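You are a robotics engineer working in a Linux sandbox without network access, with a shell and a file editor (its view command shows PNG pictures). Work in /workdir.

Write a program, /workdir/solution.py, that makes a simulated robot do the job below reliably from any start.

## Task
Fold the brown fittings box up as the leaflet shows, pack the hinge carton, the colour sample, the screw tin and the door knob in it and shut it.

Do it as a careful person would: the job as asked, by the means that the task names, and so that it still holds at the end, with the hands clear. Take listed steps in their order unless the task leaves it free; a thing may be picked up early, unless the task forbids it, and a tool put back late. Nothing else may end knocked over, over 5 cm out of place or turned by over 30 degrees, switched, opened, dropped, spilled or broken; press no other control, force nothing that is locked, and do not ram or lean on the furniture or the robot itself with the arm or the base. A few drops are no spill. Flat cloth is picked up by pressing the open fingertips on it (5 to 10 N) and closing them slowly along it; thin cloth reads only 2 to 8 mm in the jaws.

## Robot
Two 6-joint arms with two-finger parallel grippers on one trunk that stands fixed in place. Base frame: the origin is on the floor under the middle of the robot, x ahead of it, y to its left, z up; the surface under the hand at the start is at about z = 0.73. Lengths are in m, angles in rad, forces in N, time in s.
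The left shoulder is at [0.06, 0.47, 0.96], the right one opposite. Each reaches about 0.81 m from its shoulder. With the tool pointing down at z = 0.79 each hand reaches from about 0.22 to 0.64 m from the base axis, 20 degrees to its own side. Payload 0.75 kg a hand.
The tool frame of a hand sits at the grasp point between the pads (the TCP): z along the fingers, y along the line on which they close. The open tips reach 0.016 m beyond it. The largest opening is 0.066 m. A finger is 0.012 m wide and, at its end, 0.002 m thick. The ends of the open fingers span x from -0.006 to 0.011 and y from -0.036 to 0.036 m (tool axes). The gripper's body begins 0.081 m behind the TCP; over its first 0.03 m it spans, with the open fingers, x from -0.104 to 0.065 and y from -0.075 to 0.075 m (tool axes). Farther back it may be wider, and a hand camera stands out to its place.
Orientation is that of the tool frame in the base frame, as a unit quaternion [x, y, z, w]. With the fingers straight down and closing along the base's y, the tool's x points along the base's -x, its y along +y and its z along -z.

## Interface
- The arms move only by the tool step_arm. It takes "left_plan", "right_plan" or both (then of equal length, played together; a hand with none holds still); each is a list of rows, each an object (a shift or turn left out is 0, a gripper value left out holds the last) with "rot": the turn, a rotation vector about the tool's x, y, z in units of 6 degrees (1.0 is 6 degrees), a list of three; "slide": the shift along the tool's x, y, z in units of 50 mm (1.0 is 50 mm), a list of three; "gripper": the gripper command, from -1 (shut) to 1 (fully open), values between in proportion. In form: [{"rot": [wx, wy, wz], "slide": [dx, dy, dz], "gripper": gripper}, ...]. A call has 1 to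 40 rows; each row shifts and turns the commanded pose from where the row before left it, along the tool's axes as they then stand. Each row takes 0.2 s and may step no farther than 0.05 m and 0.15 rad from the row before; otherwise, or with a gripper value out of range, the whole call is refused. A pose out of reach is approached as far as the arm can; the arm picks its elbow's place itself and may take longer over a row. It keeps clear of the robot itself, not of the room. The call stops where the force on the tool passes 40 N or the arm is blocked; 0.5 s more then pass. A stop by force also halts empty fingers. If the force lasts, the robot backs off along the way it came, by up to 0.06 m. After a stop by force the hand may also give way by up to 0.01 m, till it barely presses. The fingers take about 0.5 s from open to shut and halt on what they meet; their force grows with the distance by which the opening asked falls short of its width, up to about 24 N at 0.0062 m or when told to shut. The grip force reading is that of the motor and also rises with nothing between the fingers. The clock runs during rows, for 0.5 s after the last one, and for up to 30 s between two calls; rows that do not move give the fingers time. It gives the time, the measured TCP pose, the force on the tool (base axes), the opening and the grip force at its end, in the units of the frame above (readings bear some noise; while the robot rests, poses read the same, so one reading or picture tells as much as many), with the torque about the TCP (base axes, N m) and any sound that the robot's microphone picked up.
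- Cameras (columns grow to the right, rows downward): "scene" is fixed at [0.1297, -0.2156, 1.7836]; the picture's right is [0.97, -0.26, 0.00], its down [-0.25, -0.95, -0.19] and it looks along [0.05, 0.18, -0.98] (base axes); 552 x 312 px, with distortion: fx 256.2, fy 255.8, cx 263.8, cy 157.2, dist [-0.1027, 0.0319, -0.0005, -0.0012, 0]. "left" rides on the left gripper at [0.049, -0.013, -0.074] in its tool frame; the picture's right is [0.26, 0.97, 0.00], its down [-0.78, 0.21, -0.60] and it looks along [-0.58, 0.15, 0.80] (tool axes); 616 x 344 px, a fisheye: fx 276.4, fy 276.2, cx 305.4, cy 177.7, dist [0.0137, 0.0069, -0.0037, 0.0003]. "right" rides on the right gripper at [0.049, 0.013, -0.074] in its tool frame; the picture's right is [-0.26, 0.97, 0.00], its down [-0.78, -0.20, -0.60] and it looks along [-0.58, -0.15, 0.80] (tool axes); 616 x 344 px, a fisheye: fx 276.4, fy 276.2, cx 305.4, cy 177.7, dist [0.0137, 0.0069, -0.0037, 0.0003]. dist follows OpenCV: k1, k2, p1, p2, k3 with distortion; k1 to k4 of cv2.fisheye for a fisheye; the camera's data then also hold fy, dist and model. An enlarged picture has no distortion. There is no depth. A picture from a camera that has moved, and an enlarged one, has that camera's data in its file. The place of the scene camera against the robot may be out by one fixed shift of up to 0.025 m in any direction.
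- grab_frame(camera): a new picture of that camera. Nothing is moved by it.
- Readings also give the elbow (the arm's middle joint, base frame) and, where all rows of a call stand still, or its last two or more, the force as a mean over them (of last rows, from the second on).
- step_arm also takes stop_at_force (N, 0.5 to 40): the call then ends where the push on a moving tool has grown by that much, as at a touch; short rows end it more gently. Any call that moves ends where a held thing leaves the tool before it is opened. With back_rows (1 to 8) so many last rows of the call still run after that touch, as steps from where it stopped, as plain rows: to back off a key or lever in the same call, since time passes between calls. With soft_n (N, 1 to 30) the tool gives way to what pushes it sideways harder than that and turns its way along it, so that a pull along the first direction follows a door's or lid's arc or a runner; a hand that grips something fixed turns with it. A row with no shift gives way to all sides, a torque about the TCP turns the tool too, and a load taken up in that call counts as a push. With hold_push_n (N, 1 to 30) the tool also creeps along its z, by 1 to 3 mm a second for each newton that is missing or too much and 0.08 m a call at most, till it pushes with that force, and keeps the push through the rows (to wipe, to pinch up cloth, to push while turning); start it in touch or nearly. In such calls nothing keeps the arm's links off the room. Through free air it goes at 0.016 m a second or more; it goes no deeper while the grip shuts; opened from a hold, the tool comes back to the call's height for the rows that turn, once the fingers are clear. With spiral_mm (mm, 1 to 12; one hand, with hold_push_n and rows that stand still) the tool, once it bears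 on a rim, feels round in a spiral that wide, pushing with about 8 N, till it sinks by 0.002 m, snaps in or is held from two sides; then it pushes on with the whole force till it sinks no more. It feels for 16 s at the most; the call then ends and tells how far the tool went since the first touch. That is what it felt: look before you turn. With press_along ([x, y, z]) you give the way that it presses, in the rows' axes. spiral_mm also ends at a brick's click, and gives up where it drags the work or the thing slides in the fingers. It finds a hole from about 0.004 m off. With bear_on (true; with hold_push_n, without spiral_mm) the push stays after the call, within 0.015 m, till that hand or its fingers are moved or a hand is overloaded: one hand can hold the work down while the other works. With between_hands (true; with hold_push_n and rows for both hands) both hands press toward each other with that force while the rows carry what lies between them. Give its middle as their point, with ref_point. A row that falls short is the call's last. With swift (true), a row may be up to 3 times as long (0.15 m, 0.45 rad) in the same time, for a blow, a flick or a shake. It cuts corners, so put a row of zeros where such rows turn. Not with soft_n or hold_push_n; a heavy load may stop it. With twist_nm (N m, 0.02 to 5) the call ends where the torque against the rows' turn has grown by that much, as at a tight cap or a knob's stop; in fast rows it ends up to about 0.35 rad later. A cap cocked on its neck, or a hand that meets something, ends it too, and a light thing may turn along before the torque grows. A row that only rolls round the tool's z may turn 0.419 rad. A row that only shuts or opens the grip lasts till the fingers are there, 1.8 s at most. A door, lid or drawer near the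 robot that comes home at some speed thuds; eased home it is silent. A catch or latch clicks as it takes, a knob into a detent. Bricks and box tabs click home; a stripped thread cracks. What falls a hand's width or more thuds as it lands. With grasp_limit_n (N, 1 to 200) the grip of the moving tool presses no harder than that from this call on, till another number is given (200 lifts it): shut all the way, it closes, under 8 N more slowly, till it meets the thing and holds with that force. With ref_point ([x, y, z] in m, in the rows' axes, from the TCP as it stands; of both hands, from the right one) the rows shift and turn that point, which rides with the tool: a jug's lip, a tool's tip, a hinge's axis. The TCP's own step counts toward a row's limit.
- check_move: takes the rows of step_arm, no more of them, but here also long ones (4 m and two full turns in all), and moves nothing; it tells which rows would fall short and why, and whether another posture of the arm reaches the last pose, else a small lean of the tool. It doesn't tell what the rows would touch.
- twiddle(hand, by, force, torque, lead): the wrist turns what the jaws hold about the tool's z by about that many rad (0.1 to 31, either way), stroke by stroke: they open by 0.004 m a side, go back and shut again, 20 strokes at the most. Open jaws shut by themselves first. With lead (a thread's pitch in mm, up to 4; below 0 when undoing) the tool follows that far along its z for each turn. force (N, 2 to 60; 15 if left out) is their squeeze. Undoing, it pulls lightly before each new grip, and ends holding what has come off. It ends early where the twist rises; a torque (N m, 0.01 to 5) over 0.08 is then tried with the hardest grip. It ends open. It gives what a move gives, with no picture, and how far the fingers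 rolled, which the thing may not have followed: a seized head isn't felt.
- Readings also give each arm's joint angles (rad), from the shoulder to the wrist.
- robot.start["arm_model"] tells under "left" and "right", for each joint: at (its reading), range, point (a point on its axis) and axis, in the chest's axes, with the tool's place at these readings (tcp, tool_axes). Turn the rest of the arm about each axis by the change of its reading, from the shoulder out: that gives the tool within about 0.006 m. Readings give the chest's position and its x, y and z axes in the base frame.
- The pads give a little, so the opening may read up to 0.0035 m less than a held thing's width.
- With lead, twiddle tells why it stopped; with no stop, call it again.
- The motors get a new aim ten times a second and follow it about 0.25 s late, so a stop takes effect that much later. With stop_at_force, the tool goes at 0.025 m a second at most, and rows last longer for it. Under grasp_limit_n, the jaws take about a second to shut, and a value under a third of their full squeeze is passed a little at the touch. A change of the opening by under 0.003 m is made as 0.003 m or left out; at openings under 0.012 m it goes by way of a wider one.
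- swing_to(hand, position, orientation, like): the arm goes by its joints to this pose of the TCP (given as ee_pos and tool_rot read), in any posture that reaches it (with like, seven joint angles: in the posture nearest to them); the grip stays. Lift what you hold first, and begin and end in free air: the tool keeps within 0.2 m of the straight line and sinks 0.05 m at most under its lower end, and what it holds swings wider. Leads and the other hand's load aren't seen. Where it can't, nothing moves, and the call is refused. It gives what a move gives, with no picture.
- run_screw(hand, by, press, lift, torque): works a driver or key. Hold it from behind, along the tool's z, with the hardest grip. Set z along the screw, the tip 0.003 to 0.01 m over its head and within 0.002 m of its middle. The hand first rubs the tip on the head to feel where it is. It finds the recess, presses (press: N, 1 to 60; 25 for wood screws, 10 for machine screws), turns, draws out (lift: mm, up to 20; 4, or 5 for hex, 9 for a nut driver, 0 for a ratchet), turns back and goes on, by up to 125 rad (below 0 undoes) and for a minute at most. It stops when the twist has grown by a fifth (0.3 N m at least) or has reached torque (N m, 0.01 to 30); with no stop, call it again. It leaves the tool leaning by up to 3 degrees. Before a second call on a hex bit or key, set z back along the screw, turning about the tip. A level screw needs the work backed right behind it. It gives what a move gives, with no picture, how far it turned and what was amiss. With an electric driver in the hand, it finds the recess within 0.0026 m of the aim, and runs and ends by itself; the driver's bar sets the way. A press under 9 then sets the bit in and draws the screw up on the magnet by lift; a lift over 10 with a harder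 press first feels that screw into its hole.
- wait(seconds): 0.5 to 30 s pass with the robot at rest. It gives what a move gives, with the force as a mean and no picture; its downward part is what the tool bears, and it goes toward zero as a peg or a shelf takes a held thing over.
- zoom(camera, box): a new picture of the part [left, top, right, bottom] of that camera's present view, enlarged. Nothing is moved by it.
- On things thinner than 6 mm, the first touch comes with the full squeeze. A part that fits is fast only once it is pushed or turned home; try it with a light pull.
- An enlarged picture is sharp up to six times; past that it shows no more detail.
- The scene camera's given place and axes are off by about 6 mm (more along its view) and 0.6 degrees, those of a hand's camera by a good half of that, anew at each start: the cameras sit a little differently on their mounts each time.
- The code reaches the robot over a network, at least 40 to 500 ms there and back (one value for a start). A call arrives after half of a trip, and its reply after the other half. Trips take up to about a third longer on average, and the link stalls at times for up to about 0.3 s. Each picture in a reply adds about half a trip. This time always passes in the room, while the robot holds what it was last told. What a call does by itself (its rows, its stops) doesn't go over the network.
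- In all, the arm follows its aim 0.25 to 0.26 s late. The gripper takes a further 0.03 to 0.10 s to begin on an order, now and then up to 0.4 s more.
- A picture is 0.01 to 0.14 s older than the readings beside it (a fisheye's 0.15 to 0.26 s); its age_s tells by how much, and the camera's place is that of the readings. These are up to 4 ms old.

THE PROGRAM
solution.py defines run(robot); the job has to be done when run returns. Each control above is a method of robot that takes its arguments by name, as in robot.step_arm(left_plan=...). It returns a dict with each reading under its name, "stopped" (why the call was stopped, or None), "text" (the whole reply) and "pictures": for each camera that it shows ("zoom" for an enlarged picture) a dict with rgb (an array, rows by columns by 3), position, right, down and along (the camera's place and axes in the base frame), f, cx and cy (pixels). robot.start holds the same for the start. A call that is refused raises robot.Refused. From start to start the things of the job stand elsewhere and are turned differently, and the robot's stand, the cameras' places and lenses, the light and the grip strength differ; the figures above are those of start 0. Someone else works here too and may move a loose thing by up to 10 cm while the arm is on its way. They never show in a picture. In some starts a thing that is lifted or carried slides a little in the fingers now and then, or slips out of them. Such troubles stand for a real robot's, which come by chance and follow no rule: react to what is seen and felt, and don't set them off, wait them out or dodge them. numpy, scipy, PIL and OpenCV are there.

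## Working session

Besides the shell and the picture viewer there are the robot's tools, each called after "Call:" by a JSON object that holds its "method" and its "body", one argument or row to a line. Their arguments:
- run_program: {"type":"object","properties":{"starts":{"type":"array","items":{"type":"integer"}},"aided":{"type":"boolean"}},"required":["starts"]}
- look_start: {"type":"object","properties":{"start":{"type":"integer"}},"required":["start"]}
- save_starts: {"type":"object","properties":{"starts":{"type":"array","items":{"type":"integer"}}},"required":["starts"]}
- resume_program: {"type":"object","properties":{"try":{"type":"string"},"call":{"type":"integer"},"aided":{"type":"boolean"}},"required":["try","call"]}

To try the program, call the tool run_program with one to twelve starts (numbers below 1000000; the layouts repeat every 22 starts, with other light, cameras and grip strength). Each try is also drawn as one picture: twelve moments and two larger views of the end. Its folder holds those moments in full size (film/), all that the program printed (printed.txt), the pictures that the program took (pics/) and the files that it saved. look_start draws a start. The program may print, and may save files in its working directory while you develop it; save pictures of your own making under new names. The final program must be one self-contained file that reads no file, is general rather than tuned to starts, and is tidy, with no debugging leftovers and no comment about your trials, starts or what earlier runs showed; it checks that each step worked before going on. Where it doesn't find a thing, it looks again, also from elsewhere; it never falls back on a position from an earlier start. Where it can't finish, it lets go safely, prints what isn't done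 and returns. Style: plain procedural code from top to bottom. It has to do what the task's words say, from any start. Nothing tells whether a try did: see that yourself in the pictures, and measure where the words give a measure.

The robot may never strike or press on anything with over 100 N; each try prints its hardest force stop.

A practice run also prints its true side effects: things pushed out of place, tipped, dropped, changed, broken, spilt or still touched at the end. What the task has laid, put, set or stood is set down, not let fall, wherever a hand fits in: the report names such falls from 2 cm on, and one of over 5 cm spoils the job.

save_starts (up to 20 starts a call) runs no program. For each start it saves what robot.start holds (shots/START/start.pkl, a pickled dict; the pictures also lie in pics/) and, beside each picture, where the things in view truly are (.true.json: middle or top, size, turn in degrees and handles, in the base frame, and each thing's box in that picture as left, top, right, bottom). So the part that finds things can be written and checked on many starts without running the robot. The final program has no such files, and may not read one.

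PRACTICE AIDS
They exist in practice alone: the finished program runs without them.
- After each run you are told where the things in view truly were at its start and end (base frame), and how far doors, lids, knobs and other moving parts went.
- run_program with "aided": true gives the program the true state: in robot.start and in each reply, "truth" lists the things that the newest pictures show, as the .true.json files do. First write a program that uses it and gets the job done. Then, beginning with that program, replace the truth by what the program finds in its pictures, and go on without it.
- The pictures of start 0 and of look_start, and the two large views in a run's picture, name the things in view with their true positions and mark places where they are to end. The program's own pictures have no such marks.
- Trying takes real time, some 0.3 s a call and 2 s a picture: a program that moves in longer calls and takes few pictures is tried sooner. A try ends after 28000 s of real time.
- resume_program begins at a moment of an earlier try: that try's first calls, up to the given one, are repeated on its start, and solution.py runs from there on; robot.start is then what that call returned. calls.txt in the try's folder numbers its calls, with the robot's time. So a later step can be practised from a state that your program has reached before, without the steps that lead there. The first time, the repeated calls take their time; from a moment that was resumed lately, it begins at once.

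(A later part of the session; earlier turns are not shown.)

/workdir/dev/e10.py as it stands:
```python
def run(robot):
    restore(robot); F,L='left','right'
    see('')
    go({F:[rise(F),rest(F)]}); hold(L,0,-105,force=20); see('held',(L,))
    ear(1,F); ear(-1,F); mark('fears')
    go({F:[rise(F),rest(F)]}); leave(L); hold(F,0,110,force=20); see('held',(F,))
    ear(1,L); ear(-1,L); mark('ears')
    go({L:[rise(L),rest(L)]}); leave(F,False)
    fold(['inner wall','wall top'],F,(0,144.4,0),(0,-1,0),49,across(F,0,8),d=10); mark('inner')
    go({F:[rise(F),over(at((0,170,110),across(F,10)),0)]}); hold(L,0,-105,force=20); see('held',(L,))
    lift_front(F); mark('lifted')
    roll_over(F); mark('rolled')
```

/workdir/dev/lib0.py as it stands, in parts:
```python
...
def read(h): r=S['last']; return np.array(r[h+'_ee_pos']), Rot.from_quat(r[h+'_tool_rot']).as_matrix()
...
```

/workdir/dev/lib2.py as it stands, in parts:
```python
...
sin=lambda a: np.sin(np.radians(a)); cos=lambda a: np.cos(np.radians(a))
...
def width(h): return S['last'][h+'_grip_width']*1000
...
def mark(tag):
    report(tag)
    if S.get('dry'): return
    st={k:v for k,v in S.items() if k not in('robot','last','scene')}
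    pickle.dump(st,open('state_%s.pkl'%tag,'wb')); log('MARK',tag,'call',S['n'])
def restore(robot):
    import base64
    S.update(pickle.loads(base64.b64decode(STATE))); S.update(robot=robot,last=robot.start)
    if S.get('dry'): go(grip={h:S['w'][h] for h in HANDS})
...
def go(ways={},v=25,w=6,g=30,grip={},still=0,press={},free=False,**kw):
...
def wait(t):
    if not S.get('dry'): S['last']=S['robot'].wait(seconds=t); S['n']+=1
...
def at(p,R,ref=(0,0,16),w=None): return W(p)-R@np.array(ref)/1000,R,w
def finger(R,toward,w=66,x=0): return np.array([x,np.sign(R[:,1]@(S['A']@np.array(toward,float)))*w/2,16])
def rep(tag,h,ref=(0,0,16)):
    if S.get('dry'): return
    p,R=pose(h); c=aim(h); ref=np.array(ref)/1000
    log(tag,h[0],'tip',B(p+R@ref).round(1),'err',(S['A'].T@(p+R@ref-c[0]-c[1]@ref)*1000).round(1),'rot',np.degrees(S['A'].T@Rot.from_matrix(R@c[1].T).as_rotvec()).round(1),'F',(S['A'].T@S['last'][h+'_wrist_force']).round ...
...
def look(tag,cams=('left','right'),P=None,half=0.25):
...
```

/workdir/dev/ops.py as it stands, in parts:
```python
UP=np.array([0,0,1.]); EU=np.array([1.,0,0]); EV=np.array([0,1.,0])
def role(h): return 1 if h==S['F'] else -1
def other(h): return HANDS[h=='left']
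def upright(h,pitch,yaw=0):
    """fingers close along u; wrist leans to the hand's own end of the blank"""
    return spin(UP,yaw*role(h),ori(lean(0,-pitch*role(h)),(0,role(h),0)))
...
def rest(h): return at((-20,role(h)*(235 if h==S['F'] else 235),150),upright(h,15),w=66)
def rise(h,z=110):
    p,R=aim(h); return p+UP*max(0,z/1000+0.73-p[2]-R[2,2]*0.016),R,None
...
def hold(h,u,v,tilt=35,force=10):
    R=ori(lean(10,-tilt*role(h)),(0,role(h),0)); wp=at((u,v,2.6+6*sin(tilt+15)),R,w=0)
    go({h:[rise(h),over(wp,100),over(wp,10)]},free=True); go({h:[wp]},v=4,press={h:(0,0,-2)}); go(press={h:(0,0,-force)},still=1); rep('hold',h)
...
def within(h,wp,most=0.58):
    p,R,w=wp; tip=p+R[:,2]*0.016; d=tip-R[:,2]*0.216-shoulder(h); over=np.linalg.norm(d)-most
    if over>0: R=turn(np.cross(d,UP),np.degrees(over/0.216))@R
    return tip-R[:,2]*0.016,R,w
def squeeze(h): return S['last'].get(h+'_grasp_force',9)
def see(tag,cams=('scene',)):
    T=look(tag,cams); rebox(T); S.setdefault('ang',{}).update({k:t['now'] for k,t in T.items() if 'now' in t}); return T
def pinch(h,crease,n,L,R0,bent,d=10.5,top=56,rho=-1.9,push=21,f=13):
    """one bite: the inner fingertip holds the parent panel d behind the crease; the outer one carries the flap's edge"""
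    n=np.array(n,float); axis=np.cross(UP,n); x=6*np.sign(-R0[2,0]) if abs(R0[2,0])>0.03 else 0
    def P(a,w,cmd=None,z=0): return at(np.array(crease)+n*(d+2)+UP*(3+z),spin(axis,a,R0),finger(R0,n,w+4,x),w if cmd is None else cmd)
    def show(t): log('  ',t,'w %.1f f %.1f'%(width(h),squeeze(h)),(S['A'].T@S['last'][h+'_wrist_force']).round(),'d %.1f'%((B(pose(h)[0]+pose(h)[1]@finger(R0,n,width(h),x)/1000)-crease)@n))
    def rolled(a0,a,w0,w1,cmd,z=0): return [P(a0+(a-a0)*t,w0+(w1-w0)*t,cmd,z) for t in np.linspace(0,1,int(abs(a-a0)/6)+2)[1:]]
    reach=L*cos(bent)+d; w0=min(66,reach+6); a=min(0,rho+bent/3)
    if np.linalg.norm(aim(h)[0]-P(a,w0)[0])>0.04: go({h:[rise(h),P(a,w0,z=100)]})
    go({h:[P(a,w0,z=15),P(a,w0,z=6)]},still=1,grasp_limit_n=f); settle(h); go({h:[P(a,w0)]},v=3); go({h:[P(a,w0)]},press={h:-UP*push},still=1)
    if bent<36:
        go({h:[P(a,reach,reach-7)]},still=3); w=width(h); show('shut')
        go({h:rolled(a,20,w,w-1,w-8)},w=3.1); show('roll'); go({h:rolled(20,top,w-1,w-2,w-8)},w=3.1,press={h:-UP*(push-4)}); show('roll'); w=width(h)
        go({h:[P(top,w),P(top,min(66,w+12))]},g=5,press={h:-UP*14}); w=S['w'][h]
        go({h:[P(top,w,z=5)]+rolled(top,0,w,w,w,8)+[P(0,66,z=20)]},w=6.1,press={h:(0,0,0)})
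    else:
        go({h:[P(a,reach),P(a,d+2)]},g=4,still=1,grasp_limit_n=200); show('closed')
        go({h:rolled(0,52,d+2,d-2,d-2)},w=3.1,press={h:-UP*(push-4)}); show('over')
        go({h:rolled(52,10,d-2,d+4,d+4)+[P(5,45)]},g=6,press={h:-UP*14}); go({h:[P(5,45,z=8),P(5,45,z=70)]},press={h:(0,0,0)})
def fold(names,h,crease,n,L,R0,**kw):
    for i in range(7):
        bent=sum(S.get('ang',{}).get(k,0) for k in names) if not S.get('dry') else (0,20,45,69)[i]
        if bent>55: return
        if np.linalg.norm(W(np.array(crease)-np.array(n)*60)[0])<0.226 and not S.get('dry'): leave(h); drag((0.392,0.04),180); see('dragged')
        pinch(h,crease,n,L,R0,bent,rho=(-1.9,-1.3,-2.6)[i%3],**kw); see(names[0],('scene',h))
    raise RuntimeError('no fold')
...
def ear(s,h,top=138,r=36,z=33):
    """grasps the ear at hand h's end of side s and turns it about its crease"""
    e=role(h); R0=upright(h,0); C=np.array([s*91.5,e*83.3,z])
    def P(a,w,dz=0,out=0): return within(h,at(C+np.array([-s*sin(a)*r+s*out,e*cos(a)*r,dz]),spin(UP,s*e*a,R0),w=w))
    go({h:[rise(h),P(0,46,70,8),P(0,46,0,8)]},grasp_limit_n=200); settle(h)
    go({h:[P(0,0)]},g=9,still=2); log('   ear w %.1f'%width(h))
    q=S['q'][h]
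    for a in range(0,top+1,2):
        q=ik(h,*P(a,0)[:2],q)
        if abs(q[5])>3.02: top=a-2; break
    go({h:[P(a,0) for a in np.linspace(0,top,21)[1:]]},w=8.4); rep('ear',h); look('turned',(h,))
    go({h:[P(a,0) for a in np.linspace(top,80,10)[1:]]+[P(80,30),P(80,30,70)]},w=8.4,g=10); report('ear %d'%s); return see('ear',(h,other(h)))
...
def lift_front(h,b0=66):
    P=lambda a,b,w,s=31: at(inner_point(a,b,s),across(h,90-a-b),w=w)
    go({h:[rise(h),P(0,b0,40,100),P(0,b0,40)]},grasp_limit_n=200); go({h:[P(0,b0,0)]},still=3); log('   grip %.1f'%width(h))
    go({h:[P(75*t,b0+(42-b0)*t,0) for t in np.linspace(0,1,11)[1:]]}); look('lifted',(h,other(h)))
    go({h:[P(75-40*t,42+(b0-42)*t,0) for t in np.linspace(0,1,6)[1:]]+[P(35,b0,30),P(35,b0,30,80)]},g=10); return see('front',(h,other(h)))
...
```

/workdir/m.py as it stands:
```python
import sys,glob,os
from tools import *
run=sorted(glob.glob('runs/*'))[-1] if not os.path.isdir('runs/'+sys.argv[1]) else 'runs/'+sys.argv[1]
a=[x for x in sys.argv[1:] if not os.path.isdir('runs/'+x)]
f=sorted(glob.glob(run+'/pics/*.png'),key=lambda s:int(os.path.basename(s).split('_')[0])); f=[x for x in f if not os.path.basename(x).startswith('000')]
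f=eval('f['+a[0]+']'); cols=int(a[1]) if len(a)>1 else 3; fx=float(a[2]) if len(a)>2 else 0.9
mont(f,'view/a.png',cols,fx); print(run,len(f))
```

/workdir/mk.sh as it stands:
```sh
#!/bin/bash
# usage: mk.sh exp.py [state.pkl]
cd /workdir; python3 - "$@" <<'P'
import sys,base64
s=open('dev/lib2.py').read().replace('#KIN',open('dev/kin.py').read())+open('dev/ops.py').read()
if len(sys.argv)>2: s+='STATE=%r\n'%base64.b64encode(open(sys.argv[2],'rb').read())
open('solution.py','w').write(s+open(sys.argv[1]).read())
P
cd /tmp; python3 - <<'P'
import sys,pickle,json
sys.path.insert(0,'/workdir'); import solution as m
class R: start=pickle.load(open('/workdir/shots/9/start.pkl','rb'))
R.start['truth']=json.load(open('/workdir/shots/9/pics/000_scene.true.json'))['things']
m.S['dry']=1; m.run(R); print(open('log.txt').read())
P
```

View /workdir/view/a.png

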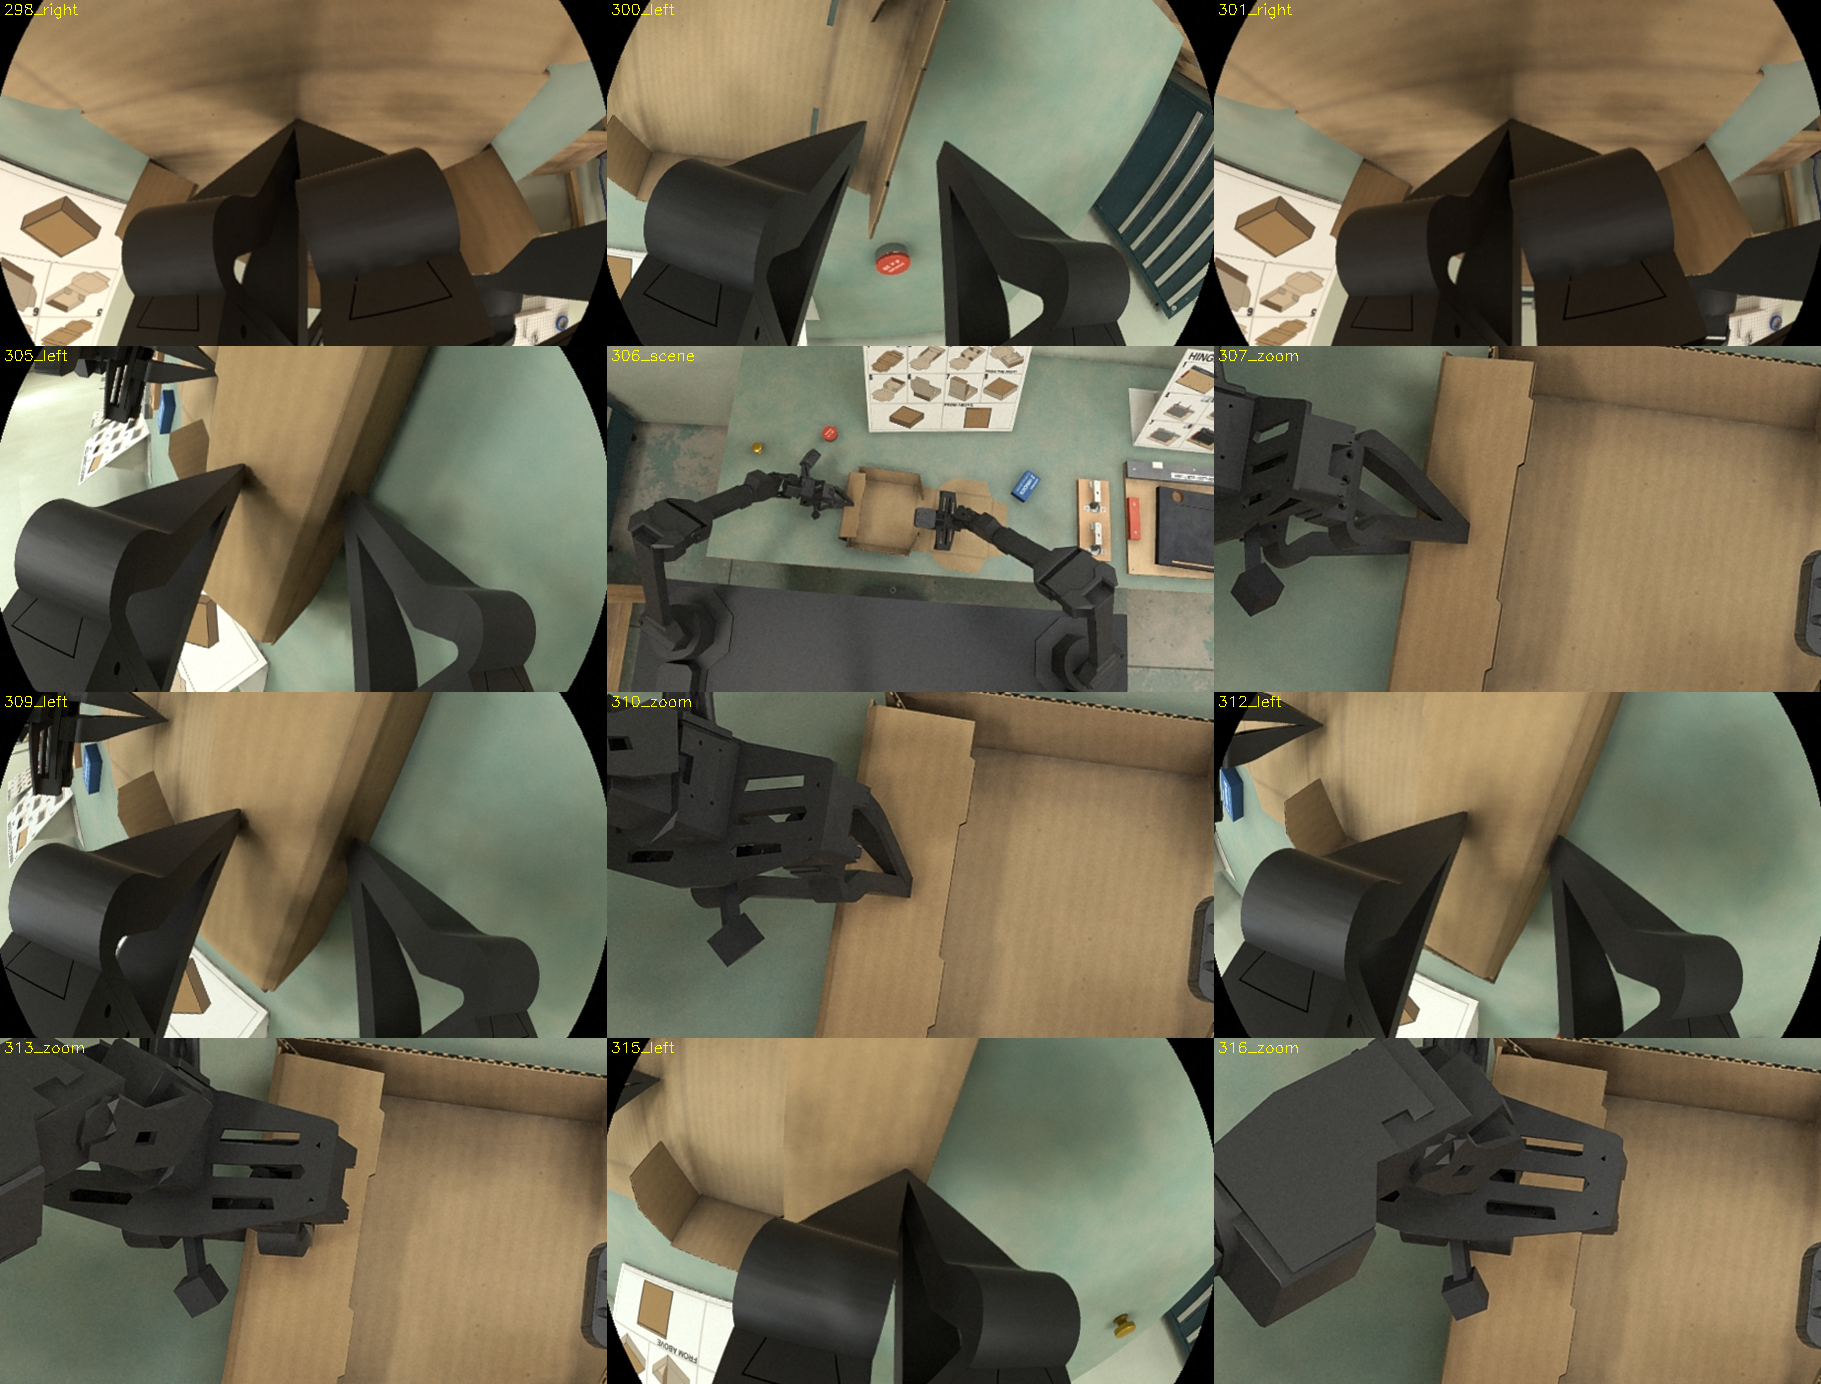

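```bash
cd /workdir && cat >> dev/ops.py <<'P'
def sweep(s,h,bent=70,low=15):
    """pushes side s over and down with the outer finger, far enough for it to spring back to upright"""
    R=upright(h,10); ref=finger(R,(s,0,0),50)
    P=lambda d,z: within(h,at((s*(91.5-d),role(h)*35,z),R,ref,50)); d0=-51*cos(bent)-10; z0=min(28,51*sin(bent)-14)
    go({h:[rise(h),P(d0,90),P(d0,z0)]},grasp_limit_n=200); go({h:[P(0,32),P(20,31),P(33,22),P(38,low)]},v=8,still=2); rep('swept',h,ref); look('swept',(other(h),'scene'))
    go({h:[P(33,22),P(18,36),P(-5,50),P(-10,90)]},v=12); see('side',(other(h),h))
P
python3 - <<'P'
s=open('dev/e10.py').read()
s=s.replace("    ear(1,F);","    sweep(1,F); sweep(-1,F); mark('swept')\n    ear(1,F);")
open('dev/e10.py','w').write(s)
P
./mk.sh dev/e10.py runs/037_start9/state_sides.pkl | grep -e == -e jump -e Err -e File
```

```text
== swept {'hands': -2, 'llim1': 18, 'rq4': 18} rows 99
== ear 1 {'rq4': 18} rows 55
== ear -1 {'llim5': 6, 'rq4': 18} rows 61
== fears {} rows 0
== ear 1 {'rq4': 18, 'rlim1': 16} rows 96
== ear -1 {'rlim5': 10} rows 61
== ears {} rows 0
== inner {'ltable': 6, 'llim1': 1} rows 193
== lifted {'rq4': 18} rows 53
== rolled {'rq4': 18} rows 47
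```

Call:
{"method": "resume_program", "body": {
  "try": "037_start9",
  "call": 154,
  "aided": true
}}

```text
start 9: the program crashed; ended at 400 s after 81 calls; force stops 0; side effects: kit box roll is still touched; kit box inner is still touched; picture: runs/039_start9/film.png
truly, at the start (base frame, m): brown fittings box middle [0.454, 0.073, 0.731], turned -175.0 degrees; hinge carton middle [0.514, -0.366, 0.741], turned 147.0 degrees; brown fittings box inside top [0.455, 0.072, 0.733], turned -175.0 degrees; colour sample middle [0.332, -0.374, 0.739], turned 44.0 degrees; screw tin middle [0.626, 0.203, 0.74], turned -38.0 degrees; door knob middle [0.569, 0.41, 0.741], turned 113.0 degrees; brown fittings box right front ear middle [0.328, 0.175, 0.731], turned to -0.0 degrees (shut 90.0, open 0.0); brown fittings box front wall middle [0.444, 0.185, 0.731], turned to -0.0 degrees (shut 90.0, open 0.0); brown fittings box wall top middle [0.442, 0.214, 0.731], turned to -0.0 degrees (shut 90.0, open 0.0); brown fittings box inner wall middle [0.439, 0.242, 0.731], turned to -0.0 degrees (shut 90.0, open 0.0); brown fittings box right lid wing middle [0.368, -0.158, 0.731], turned to 0.0 degrees (shut 90.0, open 0.0); brown fittings box right side middle [0.338, 0.063, 0.731], turned to 0.0 degrees (shut 90.0, open 0.0); brown fittings box lid middle [0.474, -0.145, 0.731], turned to 0.0 degrees (shut 90.0, open 0.0); brown fittings box right back ear middle [0.348, -0.048, 0.731], turned to 0.0 degrees (shut 90.0, open 0.0); brown fittings box lid flap middle [0.483, -0.247, 0.731], turned to 0.0 degrees (shut 90.0, open 0.0); brown fittings box back wall middle [0.464, -0.038, 0.731], turned to -0.0 degrees (shut 90.0, open 0.0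)
truly, at the end (base frame, m): brown fittings box middle [0.41, 0.025, 0.732], turned 176.0 degrees; hinge carton middle [0.514, -0.366, 0.741], turned 147.0 degrees; brown fittings box inside top [0.41, 0.024, 0.733], turned 176.0 degrees; colour sample middle [0.332, -0.374, 0.739], turned 44.0 degrees; screw tin middle [0.626, 0.203, 0.74], turned -38.0 degrees; door knob middle [0.569, 0.41, 0.741], turned 113.0 degrees; brown fittings box inner wall middle [0.422, 0.176, 0.758], turned to 57.0 degrees (shut 90.0, open 0.0); brown fittings box wall top middle [0.421, 0.166, 0.732], turned to 17.3 degrees (shut 90.0, open 0.0); brown fittings box front wall middle [0.419, 0.137, 0.731], turned to -0.1 degrees (shut 90.0, open 0.0); brown fittings box left front ear middle [0.488, 0.113, 0.763], turned to 70.4 degrees (shut 90.0, open 0.0); brown fittings box right front ear middle [0.348, 0.126, 0.762], turned to 66.2 degrees (shut 90.0, open 0.0); brown fittings box lid middle [0.393, -0.193, 0.731], turned to 0.0 degrees (shut 90.0, open 0.0); brown fittings box left side middle [0.507, 0.018, 0.757], turned to 77.0 degrees (shut 90.0, open 0.0); brown fittings box right side middle [0.314, 0.033, 0.757], turned to 78.4 degrees (shut 90.0, open 0.0); brown fittings box right lid wing middle [0.287, -0.188, 0.732], turned to 0.3 degrees (shut 90.0, open 0.0); brown fittings box lid flap middle [0.385, -0.295, 0.732], turned to 0.0 degrees (shut 90.0, open 0.0)
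truly, parts that move: brown fittings box right front ear turns from 90 (shut) to 0 (open) degrees: -0 at the start, -11 to 129.4 on the way, 66.2 at the end; brown fittings box front wall turns from 90 (shut) to 0 (open) degrees: -0 at the start, -2.7 to 0.2 on the way, -0.1 at the end; brown fittings box wall top turns from 90 (shut) to 0 (open) degrees: -0 at the start, -0.2 to 17.3 on the way, 17.3 at the end; brown fittings box inner wall turns from 90 (shut) to 0 (open) degrees: -0 at the start, -0.1 to 57 on the way, 57 at the end; brown fittings box right lid wing turns from 90 (shut) to 0 (open) degrees: 0 at the start, 0 to 0.3 on the way, 0.3 at the end; brown fittings box right side turns from 90 (shut) to 0 (open) degrees: 0 at the start, 0 to 142.4 on the way, 78.4 at the end; brown fittings box lid turns from 90 (shut) to 0 (open) degrees: 0 at the start, 0 to 0.3 on the way, 0 at the end; brown fittings box right back ear turns from 90 (shut) to 0 (open) degrees: 0 at the start, -11.3 to 136.7 on the way, 70.2 at the end
Traceback (most recent call last):
  File "solution.py", line 319, in run
    fold(['inner wall','wall top'],F,(0,144.4,0),(0,-1,0),49,across(F,0,8),d=10); mark('inner')
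    ~~~~^^^^^^^^^^^^^^^^^^^^^^^^^^^^^^^^^^^^^^^^^^^^^^^^^^^^^^^^^^^^^^^^^^^^^^^^
  File "solution.py", line 268, in fold
    pinch(h,crease,n,L,R0,bent,rho=(-1.9,-1.3,-2.6)[i%3],**kw); see(names[0],('scene',h))
    ~~~~~^^^^^^^^^^^^^^^^^^^^^^^^^^^^^^^^^^^^^^^^^^^^^^^^^^^^^
  File "solution.py", line 257, in pinch
    go({h:[P(top,w),P(top,min(66,w+12))]},g=5,press={h:-UP*14}); w=S['w'][h]
    ~~^^^^^^^^^^^^^^^^^^^^^^^^^^^^^^^^^^^^^^^^^^^^^^^^^^^^^^^^^
  File "solution.py", line 97, in go
    if np.any(q<LIM[:,0]) or np.any(q>LIM[:,1]): log('LIMIT',h,q); raise RuntimeError('limit %s %s'%(h,q))
                                                                   ^^^^^^^^^^^^^^^^^^^^^^^^^^^^^^^^^^^^^^^
RuntimeError: limit left [ 0.9706  1.2336  0.786  -0.7084  1.8273  0.9021]
```

```bash
cd /workdir; grep -v -e settle -e '^   [srco]' $(ls -d runs/*|tail -1)/log.txt | cut -c1-170
```

```text
#155  box [0.416, 0.043, 0.732] 179.0 0 rbe=-0.9 rfe=-0.9 rs=69.7
hold r tip [   0.2 -105.9    7.6] err [ 0.2 -0.9  0.4] rot [-0.4 -0.5  0.6] F [ 0.  0. 22.] w 0.0
#160 held box [0.416, 0.043, 0.731] 179.0 0 lbe=-1.1 ls=70.8 rbe=-0.9 rs=69.7
swept l tip [66.7 38.7 26.3] err [13.2  3.7 11.3] rot [-1.1 -1.9  0.7] F [10. -4.  4.] w 50.5
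#164 swept box [0.416, 0.043, 0.731] 179.0 0 lbe=-3.1 lfe=-2.9 ls=136.9 rbe=-0.9
#167 side box [0.416, 0.043, 0.731] 179.0 0 lbe=-1.1 lfe=-1.1 ls=76.8 rbe=-0.9 rs=69.7
swept l tip [-62.5  33.1  21.7] err [-9.  -1.9  6.7] rot [ 0.3  0.3 -1.2] F [-13.  14.  19.] w 51.6
#171 swept box [0.422, 0.04, 0.731] 178.0 0 lbe=-1.1 ls=76.7 rbe=-11.3 rfe=-11.0 rs=142.4
#174 side box [0.422, 0.04, 0.731] 178.0 0 lbe=-1.1 ls=76.7 rs=78.1
MARK swept call 174
   ear w 1.9
ear l tip [65.2 55.7 33.3] err [-2.2 -0.9  0.3] rot [ 0.1 -0.  -1.4] F [-5.  5.  1.] w 1.9
#178 turned box [0.422, 0.04, 0.732] 178.0 0 lbe=-1.1 lfe=136.5 ls=90.3 rs=78.1
#181 ear box [0.422, 0.04, 0.731] 178.0 0 lbe=-1.1 lfe=70.7 ls=77.0 rs=78.1
   ear w 1.9
ear l tip [-63.   59.9  33.3] err [ 0.9 -0.3  0.3] rot [ 0.1 -0.6  0.3] F [-3.  3. -1.] w 1.9
#185 turned box [0.422, 0.041, 0.732] 178.0 0 lbe=-1.1 lfe=70.7 rfe=129.4 rs=89.6
#188 ear box [0.422, 0.041, 0.731] 178.0 0 lbe=-1.1 lfe=70.7 rfe=66.5 rs=78.3
MARK fears call 188
hold l tip [ -3.7 108.4   7. ] err [-3.7 -1.6 -0.2] rot [ 0.3 -0.4 -0.7] F [ 4. -4. 17.] w 0.0
#194 held box [0.421, 0.04, 0.732] 178.0 0 lfe=70.7 ls=76.9 rfe=66.5 rs=78.3
   ear w 1.9
ear r tip [ 61.7 -54.4  28.1] err [-5.7  2.2 -4.9] rot [-0.6  0.1  2.1] F [ 2.  4. -1.] w 3.8
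#199 turned box [0.417, 0.039, 0.731] 176.0 0 lbe=134.8 lfe=70.7 ls=89.0 rfe=66.5 rs=78.3
#202 ear box [0.418, 0.039, 0.732] 177.0 0 lbe=69.5 lfe=70.7 ls=77.2 rfe=66.5 rs=78.3
   ear w 1.9
ear r tip [-63.6 -52.5  33.4] err [3.8 4.  0.4] rot [ 1.  -0.4 -1.3] F [-0.  0. -2.] w 2.2
#209 turned box [0.417, 0.039, 0.732] 177.0 0 lbe=69.5 lfe=70.7 ls=77.1 rbe=136.7 rfe=66.5 rs=86.5
#212 ear box [0.417, 0.039, 0.732] 176.0 0 lbe=69.5 lfe=70.7 ls=77.1 rbe=70.5 rfe=66.5 rs=78.5
MARK ears call 212
#227 inner wall box [0.411, 0.027, 0.732] 175.0 0 iw=13.0 lfe=70.5 ls=77.0 rbe=70.2 rfe=66.3 wt=7.5
LIMIT left [ 0.9706  1.2336  0.786  -0.7084  1.8273  0.9021]
```

```bash
cd /workdir && python3 - <<'P'
s=open('dev/ops.py').read()
s=s.replace("def sweep(s,h,bent=70,low=15):","def sweep(s,h,bent=70,low=15,t=0):").replace("rep('swept',h,ref); look('swept',(other(h),'scene'))","rep('swept',h,ref); t and wait(t); look('swept',(other(h),))").replace("see('side',(other(h),h))","see('side',(other(h),))")
open('dev/ops.py','w').write(s)
P
cat > dev/e11.py <<'P'
def run(robot):
    restore(robot); F,L='left','right'; see('')
    go({F:[rise(F),rest(F)]}); hold(L,0,-115,force=20); see('held',(L,))
    for t in (0,0,0,10,30): sweep(1,F,t=t)
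    for t in (30,0,0,10): sweep(-1,F,low=25,t=t)
P
./mk.sh dev/e11.py runs/037_start9/state_sides.pkl | grep -e == -e jump -e Err -e File
```

```text
(no output)
```

Call:
{"method": "resume_program", "body": {
  "try": "037_start9",
  "call": 154,
  "aided": true
}}

```text
start 9: the program ran to its end; ended at 420 s after 55 calls; force stops 0; side effects: kit box back is still touched; picture: runs/040_start9/film.png
truly, at the start (base frame, m): brown fittings box middle [0.454, 0.073, 0.731], turned -175.0 degrees; hinge carton middle [0.514, -0.366, 0.741], turned 147.0 degrees; brown fittings box inside top [0.455, 0.072, 0.733], turned -175.0 degrees; colour sample middle [0.332, -0.374, 0.739], turned 44.0 degrees; screw tin middle [0.626, 0.203, 0.74], turned -38.0 degrees; door knob middle [0.569, 0.41, 0.741], turned 113.0 degrees; brown fittings box right front ear middle [0.328, 0.175, 0.731], turned to -0.0 degrees (shut 90.0, open 0.0); brown fittings box front wall middle [0.444, 0.185, 0.731], turned to -0.0 degrees (shut 90.0, open 0.0); brown fittings box wall top middle [0.442, 0.214, 0.731], turned to -0.0 degrees (shut 90.0, open 0.0); brown fittings box inner wall middle [0.439, 0.242, 0.731], turned to -0.0 degrees (shut 90.0, open 0.0); brown fittings box right lid wing middle [0.368, -0.158, 0.731], turned to 0.0 degrees (shut 90.0, open 0.0); brown fittings box right side middle [0.338, 0.063, 0.731], turned to 0.0 degrees (shut 90.0, open 0.0); brown fittings box lid middle [0.474, -0.145, 0.731], turned to 0.0 degrees (shut 90.0, open 0.0); brown fittings box right back ear middle [0.348, -0.048, 0.731], turned to 0.0 degrees (shut 90.0, open 0.0); brown fittings box lid flap middle [0.483, -0.247, 0.731], turned to 0.0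 degrees (shut 90.0, open 0.0); brown fittings box back wall middle [0.464, -0.038, 0.731], turned to -0.0 degrees (shut 90.0, open 0.0)
truly, at the end (base frame, m): brown fittings box middle [0.426, 0.039, 0.731], turned 177.0 degrees; hinge carton middle [0.514, -0.366, 0.741], turned 147.0 degrees; brown fittings box inside top [0.426, 0.038, 0.733], turned 177.0 degrees; colour sample middle [0.332, -0.374, 0.739], turned 44.0 degrees; screw tin middle [0.626, 0.203, 0.74], turned -38.0 degrees; door knob middle [0.569, 0.41, 0.741], turned 113.0 degrees; brown fittings box back wall middle [0.419, -0.073, 0.731], turned to -0.0 degrees (shut 90.0, open 0.0); brown fittings box right back ear middle [0.324, -0.066, 0.757], turned to -0.8 degrees (shut 90.0, open 0.0); brown fittings box right side middle [0.331, 0.045, 0.757], turned to 82.2 degrees (shut 90.0, open 0.0); brown fittings box lid middle [0.412, -0.18, 0.732], turned to 0.1 degrees (shut 90.0, open 0.0); brown fittings box left back ear middle [0.514, -0.078, 0.757], turned to -0.8 degrees (shut 90.0, open 0.0); brown fittings box right front ear middle [0.337, 0.157, 0.757], turned to -0.8 degrees (shut 90.0, open 0.0); brown fittings box right lid wing middle [0.306, -0.176, 0.732], turned to 0.3 degrees (shut 90.0, open 0.0); brown fittings box left lid wing middle [0.519, -0.189, 0.732], turned to 0.2 degrees (shut 90.0, open 0.0); brown fittings box front wall middle [0.433, 0.151, 0.732], turned to 0.1 degrees (shut 90.0, open 0.0); brown fittings box left side middle [0.521, 0.034, 0.757], turned to 82.4 degrees (shut 90.0, open 0.0)
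truly, parts that move: brown fittings box right front ear turns from 90 (shut) to 0 (open) degrees: -0 at the start, -5.4 to -0 on the way, -0.8 at the end; brown fittings box front wall turns from 90 (shut) to 0 (open) degrees: -0 at the start, -0 to 0.2 on the way, 0.1 at the end; brown fittings box wall top turns from 90 (shut) to 0 (open) degrees: -0 at the start, -0.2 to -0 on the way, -0.1 at the end; brown fittings box inner wall turns from 90 (shut) to 0 (open) degrees: -0 at the start, -0.1 to -0 on the way, -0.1 at the end; brown fittings box right lid wing turns from 90 (shut) to 0 (open) degrees: 0 at the start, 0 to 0.3 on the way, 0.3 at the end; brown fittings box right side turns from 90 (shut) to 0 (open) degrees: 0 at the start, 0 to 138.3 on the way, 82.2 at the end; brown fittings box lid turns from 90 (shut) to 0 (open) degrees: 0 at the start, 0 to 0.1 on the way, 0.1 at the end; brown fittings box right back ear turns from 90 (shut) to 0 (open) degrees: 0 at the start, -5.6 to 0 on the way, -0.8 at the end
```

```bash
cd /workdir; grep -v -e settle -e '^   [srco]' $(ls -d runs/*|tail -1)/log.txt | cut -c1-170
```

```text
#155  box [0.416, 0.043, 0.732] 179.0 0 rbe=-0.9 rfe=-0.9 rs=69.7
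hold r tip [   0.3 -114.4    8.5] err [0.3 0.6 1.3] rot [-0.1 -0.4  0.4] F [ 2.  2. 20.] w 0.0
#160 held box [0.417, 0.044, 0.731] 179.0 0 lbe=-1.1 ls=70.8 rbe=-0.9 rs=69.7
swept l tip [65.9 38.  26.5] err [12.4  3.  11.5] rot [-1.  -1.9  0.7] F [ 9. -4.  5.] w 50.5
#163 swept box [0.416, 0.044, 0.731] 179.0 0 lbe=-2.7 lfe=-2.5 ls=136.6 rbe=-0.9
#165 side box [0.416, 0.044, 0.731] 180.0 0 lbe=-1.1 lfe=-1.1 ls=76.2 rbe=-0.9 rs=69.7
swept l tip [66.  39.9 26.3] err [12.5  4.9 11.3] rot [-1.  -1.6  0.9] F [ 7. -3.  4.] w 50.5
#168 swept box [0.416, 0.044, 0.731] 180.0 0 lbe=-2.7 lfe=-2.5 ls=136.6 rbe=-0.9
#170 side box [0.415, 0.044, 0.732] 180.0 0 lbe=-1.1 lfe=-1.2 ls=78.5 rbe=-0.9 rs=69.6
swept l tip [65.8 38.6 27.3] err [12.3  3.6 12.3] rot [-1.  -1.8  0.6] F [ 6. -1.  4.] w 50.8
#173 swept box [0.415, 0.044, 0.731] 180.0 0 lbe=-3.2 lfe=-3.0 ls=137.0 rbe=-0.9
#175 side box [0.414, 0.045, 0.732] -180.0 0 lbe=-1.1 lfe=-1.1 ls=79.8 rbe=-0.9 rs=69.6
swept l tip [66.  38.2 27.8] err [12.5  3.2 12.8] rot [-0.8 -1.6  0.6] F [ 6. -2.  5.] w 50.5
#179 swept box [0.414, 0.044, 0.731] -180.0 0 lbe=-4.1 lfe=-4.0 ls=137.4 rbe=-0.9
#181 side box [0.414, 0.044, 0.731] -180.0 0 lbe=-1.0 lfe=-1.0 ls=81.7 rbe=-0.9 rs=69.6
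swept l tip [63.9 38.3 27.8] err [10.4  3.3 12.8] rot [-0.7 -1.7  0.4] F [ 8. -3.  6.] w 50.5
#185 swept box [0.413, 0.044, 0.731] -179.0 0 lbe=-5.7 lfe=-5.6 ls=138.4 rbe=-0.9
#187 side box [0.413, 0.044, 0.731] -179.0 0 lbe=-0.8 lfe=-0.8 ls=82.4 rbe=-0.9 rs=69.6
swept l tip [-67.4  33.5  24.6] err [-13.9  -1.5  -0.4] rot [ 1.   0.6 -1.3] F [-10.   7.   3.] w 50.8
#191 swept box [0.417, 0.043, 0.731] 179.0 0 lbe=-0.8 ls=82.4 rbe=-4.4 rfe=-4.2 rs=137.5
#193 side box [0.417, 0.043, 0.731] 179.0 0 lbe=-0.8 ls=82.4 rbe=-0.9 rfe=-0.9 rs=81.9
swept l tip [-66.8  33.9  24.9] err [-13.3  -1.1  -0.1] rot [ 0.9  0.7 -1.3] F [-10.   6.   4.] w 51.0
#196 swept box [0.42, 0.042, 0.731] 178.0 0 lbe=-0.8 ls=82.4 rbe=-2.8 rfe=-2.6 rs=136.6
#198 side box [0.42, 0.042, 0.731] 178.0 0 lbe=-0.8 ls=82.4 rbe=-1.1 rfe=-1.1 rs=81.9
swept l tip [-65.8  35.6  24.8] err [-12.3   0.6  -0.2] rot [ 1.   0.6 -1.4] F [-11.   9.   5.] w 51.0
#201 swept box [0.423, 0.04, 0.731] 178.0 0 lbe=-0.8 rbe=-3.8 rfe=-3.6 rs=137.5
#203 side box [0.423, 0.04, 0.731] 178.0 0 lbe=-0.8 ls=82.4 rbe=-0.9 rfe=-1.0 rs=81.9
swept l tip [-66.9  34.1  24.2] err [-13.4  -0.9  -0.8] rot [ 1.2  0.7 -1.4] F [-12.   9.   4.] w 51.0
#207 swept box [0.426, 0.039, 0.731] 177.0 0 lbe=-0.8 ls=82.4 rbe=-5.6 rfe=-5.4 rs=138.3
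#209 side box [0.426, 0.039, 0.731] 177.0 0 lbe=-0.8 ls=82.4 rbe=-0.8 rfe=-0.8 rs=82.2
```

```bash
cd /workdir && python3 - <<'P'
s=open('dev/ops.py').read()
s=s.replace("show('over')","wait(12); show('over')").replace("rep('ear',h); look('turned',(h,))","rep('ear',h); wait(8)")
s=s.replace("def fold(names,h,crease,n,L,R0,**kw):","def fold(names,h,crease,n,L,R0,enough=55,**kw):").replace("if bent>55: return","if bent>enough: return")
s=s.replace("press={h:-UP*(push-4)}); show('roll'); w=width(h)","press={h:-UP*(push-4)}); show('roll'); squeeze(h)>2 and wait(6); w=width(h)")
open('dev/ops.py','w').write(s)
s=open('dev/e10.py').read()
s=s.replace("sweep(1,F); sweep(-1,F)","sweep(1,F,t=12); sweep(-1,F,t=12)").replace("hold(L,0,-105,force=20); see('held',(L,))\n    sweep","hold(L,0,-115,force=20); see('held',(L,))\n    sweep").replace("d=10);","d=10,top=46,enough=35);").replace("lift_front(F)","lift_front(F,S['ang']['inner wall']+S['ang']['wall top'] if 'inner wall' in S['ang'] else 45)")
open('dev/e10.py','w').write(s)
P
./mk.sh dev/e10.py runs/037_start9/state_sides.pkl | grep -e == -e jump -e Err -e File
```

```text
== swept {'hands': 8, 'llim1': 18, 'rq4': 18} rows 99
== ear 1 {'rq4': 18} rows 55
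== ear -1 {'llim5': 6, 'rq4': 18} rows 61
== fears {} rows 0
== ear 1 {'rq4': 18, 'rlim1': 16} rows 95
== ear -1 {'rlim5': 10} rows 61
== ears {} rows 0
== inner {'llim1': 17} rows 126
== lifted {'ltable': -75, 'llim1': 5, 'rq4': 18} rows 86
== rolled {'rq4': 18} rows 37
```

Call:
{"method": "resume_program", "body": {
  "try": "037_start9",
  "call": 154,
  "aided": true
}}

```text
start 9: the program ran to its end; ended at 569 s after 160 calls; force stops 0; side effects: kit box roll is still touched; kit box inner is still touched; kit box back is still touched; picture: runs/041_start9/film.png
truly, at the start (base frame, m): brown fittings box middle [0.454, 0.073, 0.731], turned -175.0 degrees; hinge carton middle [0.514, -0.366, 0.741], turned 147.0 degrees; brown fittings box inside top [0.455, 0.072, 0.733], turned -175.0 degrees; colour sample middle [0.332, -0.374, 0.739], turned 44.0 degrees; screw tin middle [0.626, 0.203, 0.74], turned -38.0 degrees; door knob middle [0.569, 0.41, 0.741], turned 113.0 degrees; brown fittings box right front ear middle [0.328, 0.175, 0.731], turned to -0.0 degrees (shut 90.0, open 0.0); brown fittings box front wall middle [0.444, 0.185, 0.731], turned to -0.0 degrees (shut 90.0, open 0.0); brown fittings box wall top middle [0.442, 0.214, 0.731], turned to -0.0 degrees (shut 90.0, open 0.0); brown fittings box inner wall middle [0.439, 0.242, 0.731], turned to -0.0 degrees (shut 90.0, open 0.0); brown fittings box right lid wing middle [0.368, -0.158, 0.731], turned to 0.0 degrees (shut 90.0, open 0.0); brown fittings box right side middle [0.338, 0.063, 0.731], turned to 0.0 degrees (shut 90.0, open 0.0); brown fittings box lid middle [0.474, -0.145, 0.731], turned to 0.0 degrees (shut 90.0, open 0.0); brown fittings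 box right back ear middle [0.348, -0.048, 0.731], turned to 0.0 degrees (shut 90.0, open 0.0); brown fittings box lid flap middle [0.483, -0.247, 0.731], turned to 0.0 degrees (shut 90.0, open 0.0); brown fittings box back wall middle [0.464, -0.038, 0.731], turned to -0.0 degrees (shut 90.0, open 0.0)
truly, at the end (base frame, m): brown fittings box middle [0.406, 0.017, 0.731], turned 175.0 degrees; hinge carton middle [0.514, -0.366, 0.741], turned 147.0 degrees; brown fittings box inside top [0.406, 0.015, 0.733], turned 175.0 degrees; screw tin middle [0.626, 0.203, 0.74], turned -38.0 degrees; door knob middle [0.569, 0.41, 0.741], turned 113.0 degrees; brown fittings box wall top middle [0.414, 0.101, 0.786], turned to 5.5 degrees (shut 90.0, open 0.0); brown fittings box back wall middle [0.396, -0.095, 0.731], turned to -0.0 degrees (shut 90.0, open 0.0); brown fittings box inner wall middle [0.411, 0.076, 0.784], turned to 93.6 degrees (shut 90.0, open 0.0); brown fittings box front wall middle [0.414, 0.103, 0.757], turned to 92.0 degrees (shut 90.0, open 0.0); brown fittings box right back ear middle [0.331, -0.064, 0.761], turned to 81.3 degrees (shut 90.0, open 0.0); brown fittings box left front ear middle [0.48, 0.089, 0.761], turned to 100.8 degrees (shut 90.0, open 0.0); brown fittings box left back ear middle [0.466, -0.077, 0.761], turned to 79.0 degrees (shut 90.0, open 0.0); brown fittings box right front ear middle [0.346, 0.1, 0.761], turned to 102.0 degrees (shut 90.0, open 0.0); brown fittings box lid middle [0.386, -0.201, 0.732], turned to 0.0 degrees (shut 90.0, open 0.0); brown fittings box left side middle [0.501, 0.009, 0.757], turned to 81.1 degrees (shut 90.0, open 0.0); brown fittings box right side middle [0.311, 0.026, 0.757], turned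 to 81.4 degrees (shut 90.0, open 0.0)
truly, parts that move: brown fittings box right front ear turns from 90 (shut) to 0 (open) degrees: -0 at the start, -29.5 to 131.8 on the way, 102 at the end; brown fittings box front wall turns from 90 (shut) to 0 (open) degrees: -0 at the start, -1.1 to 93 on the way, 92 at the end; brown fittings box wall top turns from 90 (shut) to 0 (open) degrees: -0 at the start, -3.1 to 14.7 on the way, 5.5 at the end; brown fittings box inner wall turns from 90 (shut) to 0 (open) degrees: -0 at the start, -0.1 to 93.6 on the way, 93.6 at the end; brown fittings box right lid wing turns from 90 (shut) to 0 (open) degrees: 0 at the start, 0 to 0.3 on the way, 0.3 at the end; brown fittings box right side turns from 90 (shut) to 0 (open) degrees: 0 at the start, 0 to 148.7 on the way, 81.4 at the end; brown fittings box lid turns from 90 (shut) to 0 (open) degrees: 0 at the start, -0.1 to 0.3 on the way, 0 at the end; brown fittings box right back ear turns from 90 (shut) to 0 (open) degrees: 0 at the start, -30 to 138.8 on the way, 81.3 at the end
```

```bash
cd /workdir; grep -v -e settle -e '^   [e]' -e '^ear' -e '^hold' $(ls -d runs/*|tail -1)/log.txt | cut -c1-170 | tail -32
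```

```text
   roll w 52.4 f 6.0 [ 2.  1. 18.] d 5.0
   roll w 48.1 f 0.1 [-2.  4. 18.] d 3.9
#241 inner wall box [0.408, 0.024, 0.732] 176.0 0 iw=18.0 lfe=80.4 ls=81.6 rfe=77.3 rs=88.9 wt=-0.7
   shut w 56.4 f 12.5 [ 1.  0. 19.] d 10.5
   roll w 50.8 f 4.0 [ 2.  2. 17.] d 6.7
   roll w 46.7 f 1.4 [-1.  5. 14.] d 5.1
#252 inner wall box [0.408, 0.023, 0.732] 176.0 0 iw=24.8 lfe=80.4 ls=81.6 rfe=77.3 rs=88.9
   shut w 54.3 f 11.5 [-0.  1. 21.] d 10.4
   roll w 47.8 f 3.5 [ 2.  2. 18.] d 6.2
   roll w 46.2 f 0.1 [ 1.  3. 14.] d 6.8
#263 inner wall box [0.404, 0.022, 0.732] 175.0 0 iw=28.7 lfe=80.4 ls=81.6 rfe=77.2 rs=88.9 wt=0.8
   shut w 49.4 f 9.9 [ 1. -1. 21.] d 7.2
   roll w 43.2 f 5.0 [-0.  3. 20.] d 4.2
   roll w 41.3 f 0.0 [-1.  5. 14.] d 4.3
#275 inner wall box [0.405, 0.021, 0.732] 175.0 0 iw=32.2 lfe=80.4 ls=81.6 rfe=77.2 rs=88.9 wt=0.5
   shut w 45.4 f 4.3 [ 2. -2. 19.] d 7.0
   roll w 37.3 f 0.0 [ 2.  0. 18.] d 6.2
   roll w 36.7 f 0.0 [-0.  3. 13.] d 6.3
#287 inner wall box [0.403, 0.017, 0.732] 176.0 0 iw=40.0 lfe=80.3 ls=81.6 rfe=77.2 rs=88.9 wt=0.6
MARK inner call 287
#292 held box [0.404, 0.018, 0.731] 176.0 0 iw=40.0 lbe=79.0 lfe=80.3 rbe=81.3 rfe=77.2 rs=88.9 wt=0.6
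   grip 1.9
#297 lifted box [0.406, 0.018, 0.733] 175.0 1 bw=0.7 fw=72.1 iw=42.2 lbe=79.0 lfe=85.2 rbe=81.3 rfe=86.0 rs=81.9 wt=3.5
#300 front box [0.406, 0.018, 0.731] 175.0 0 fw=34.5 iw=40.3 lbe=79.0 lfe=80.9 rbe=81.3 rfe=77.7 rs=81.9 wt=1.4
MARK lifted call 300
#305 a box [0.406, 0.018, 0.731] 175.0 0 fw=87.5 iw=57.5 lbe=79.0 lfe=89.0 ls=78.1 rbe=81.3 rfe=89.1 wt=5.6
#308 b box [0.406, 0.018, 0.731] 175.0 0 fw=92.8 iw=75.8 lbe=79.0 lfe=102.8 ls=78.1 rbe=81.3 rfe=105.8 wt=11.4
#311 c box [0.406, 0.017, 0.731] 175.0 0 fw=92.9 iw=76.8 lbe=79.0 lfe=103.9 ls=79.2 rbe=81.3 rfe=107.2 rs=80.1 wt=14.7
   w 26.2
pinch l tip [ 5.2 71.1 55.3] err [  5.2 -12.4  33.3] rot [-2.2 -2.5 -0. ] F [-13.  11.  31.] w 26.2
#314 d box [0.406, 0.017, 0.731] 175.0 0 fw=92.0 iw=93.3 lbe=79.0 lfe=100.9 ls=81.1 rbe=81.3 rfe=102.2 rs=81.3 wt=5.6
MARK rolled call 314
```

```bash
cd /workdir && python3 m.py -9: 3 1.1; grep -e swept -e side $(ls -d runs/*|tail -1)/log.txt | cut -c1-170
```

```text
runs/041_start9 9
swept l tip [65.9 38.  26.5] err [12.4  3.  11.5] rot [-1.  -1.9  0.7] F [ 9. -4.  5.] w 50.5
#164 swept box [0.416, 0.044, 0.731] 180.0 0 lbe=-3.3 lfe=-3.2 ls=136.8 rbe=-0.9
#166 side box [0.416, 0.044, 0.731] 180.0 0 lbe=-1.1 lfe=-1.1 ls=81.4 rbe=-0.9 rs=69.7
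swept l tip [-65.6  34.   21.3] err [-12.1  -1.    6.3] rot [ 0.4  0.6 -1.7] F [-15.  15.  20.] w 51.8
#170 swept box [0.419, 0.042, 0.731] 179.0 0 lbe=-1.1 ls=81.3 rbe=-30.0 rfe=-29.5 rs=148.7
#172 side box [0.419, 0.042, 0.731] 179.0 0 lbe=-1.1 ls=81.3 rbe=-13.6 rfe=-13.3 rs=88.5
MARK swept call 172
```

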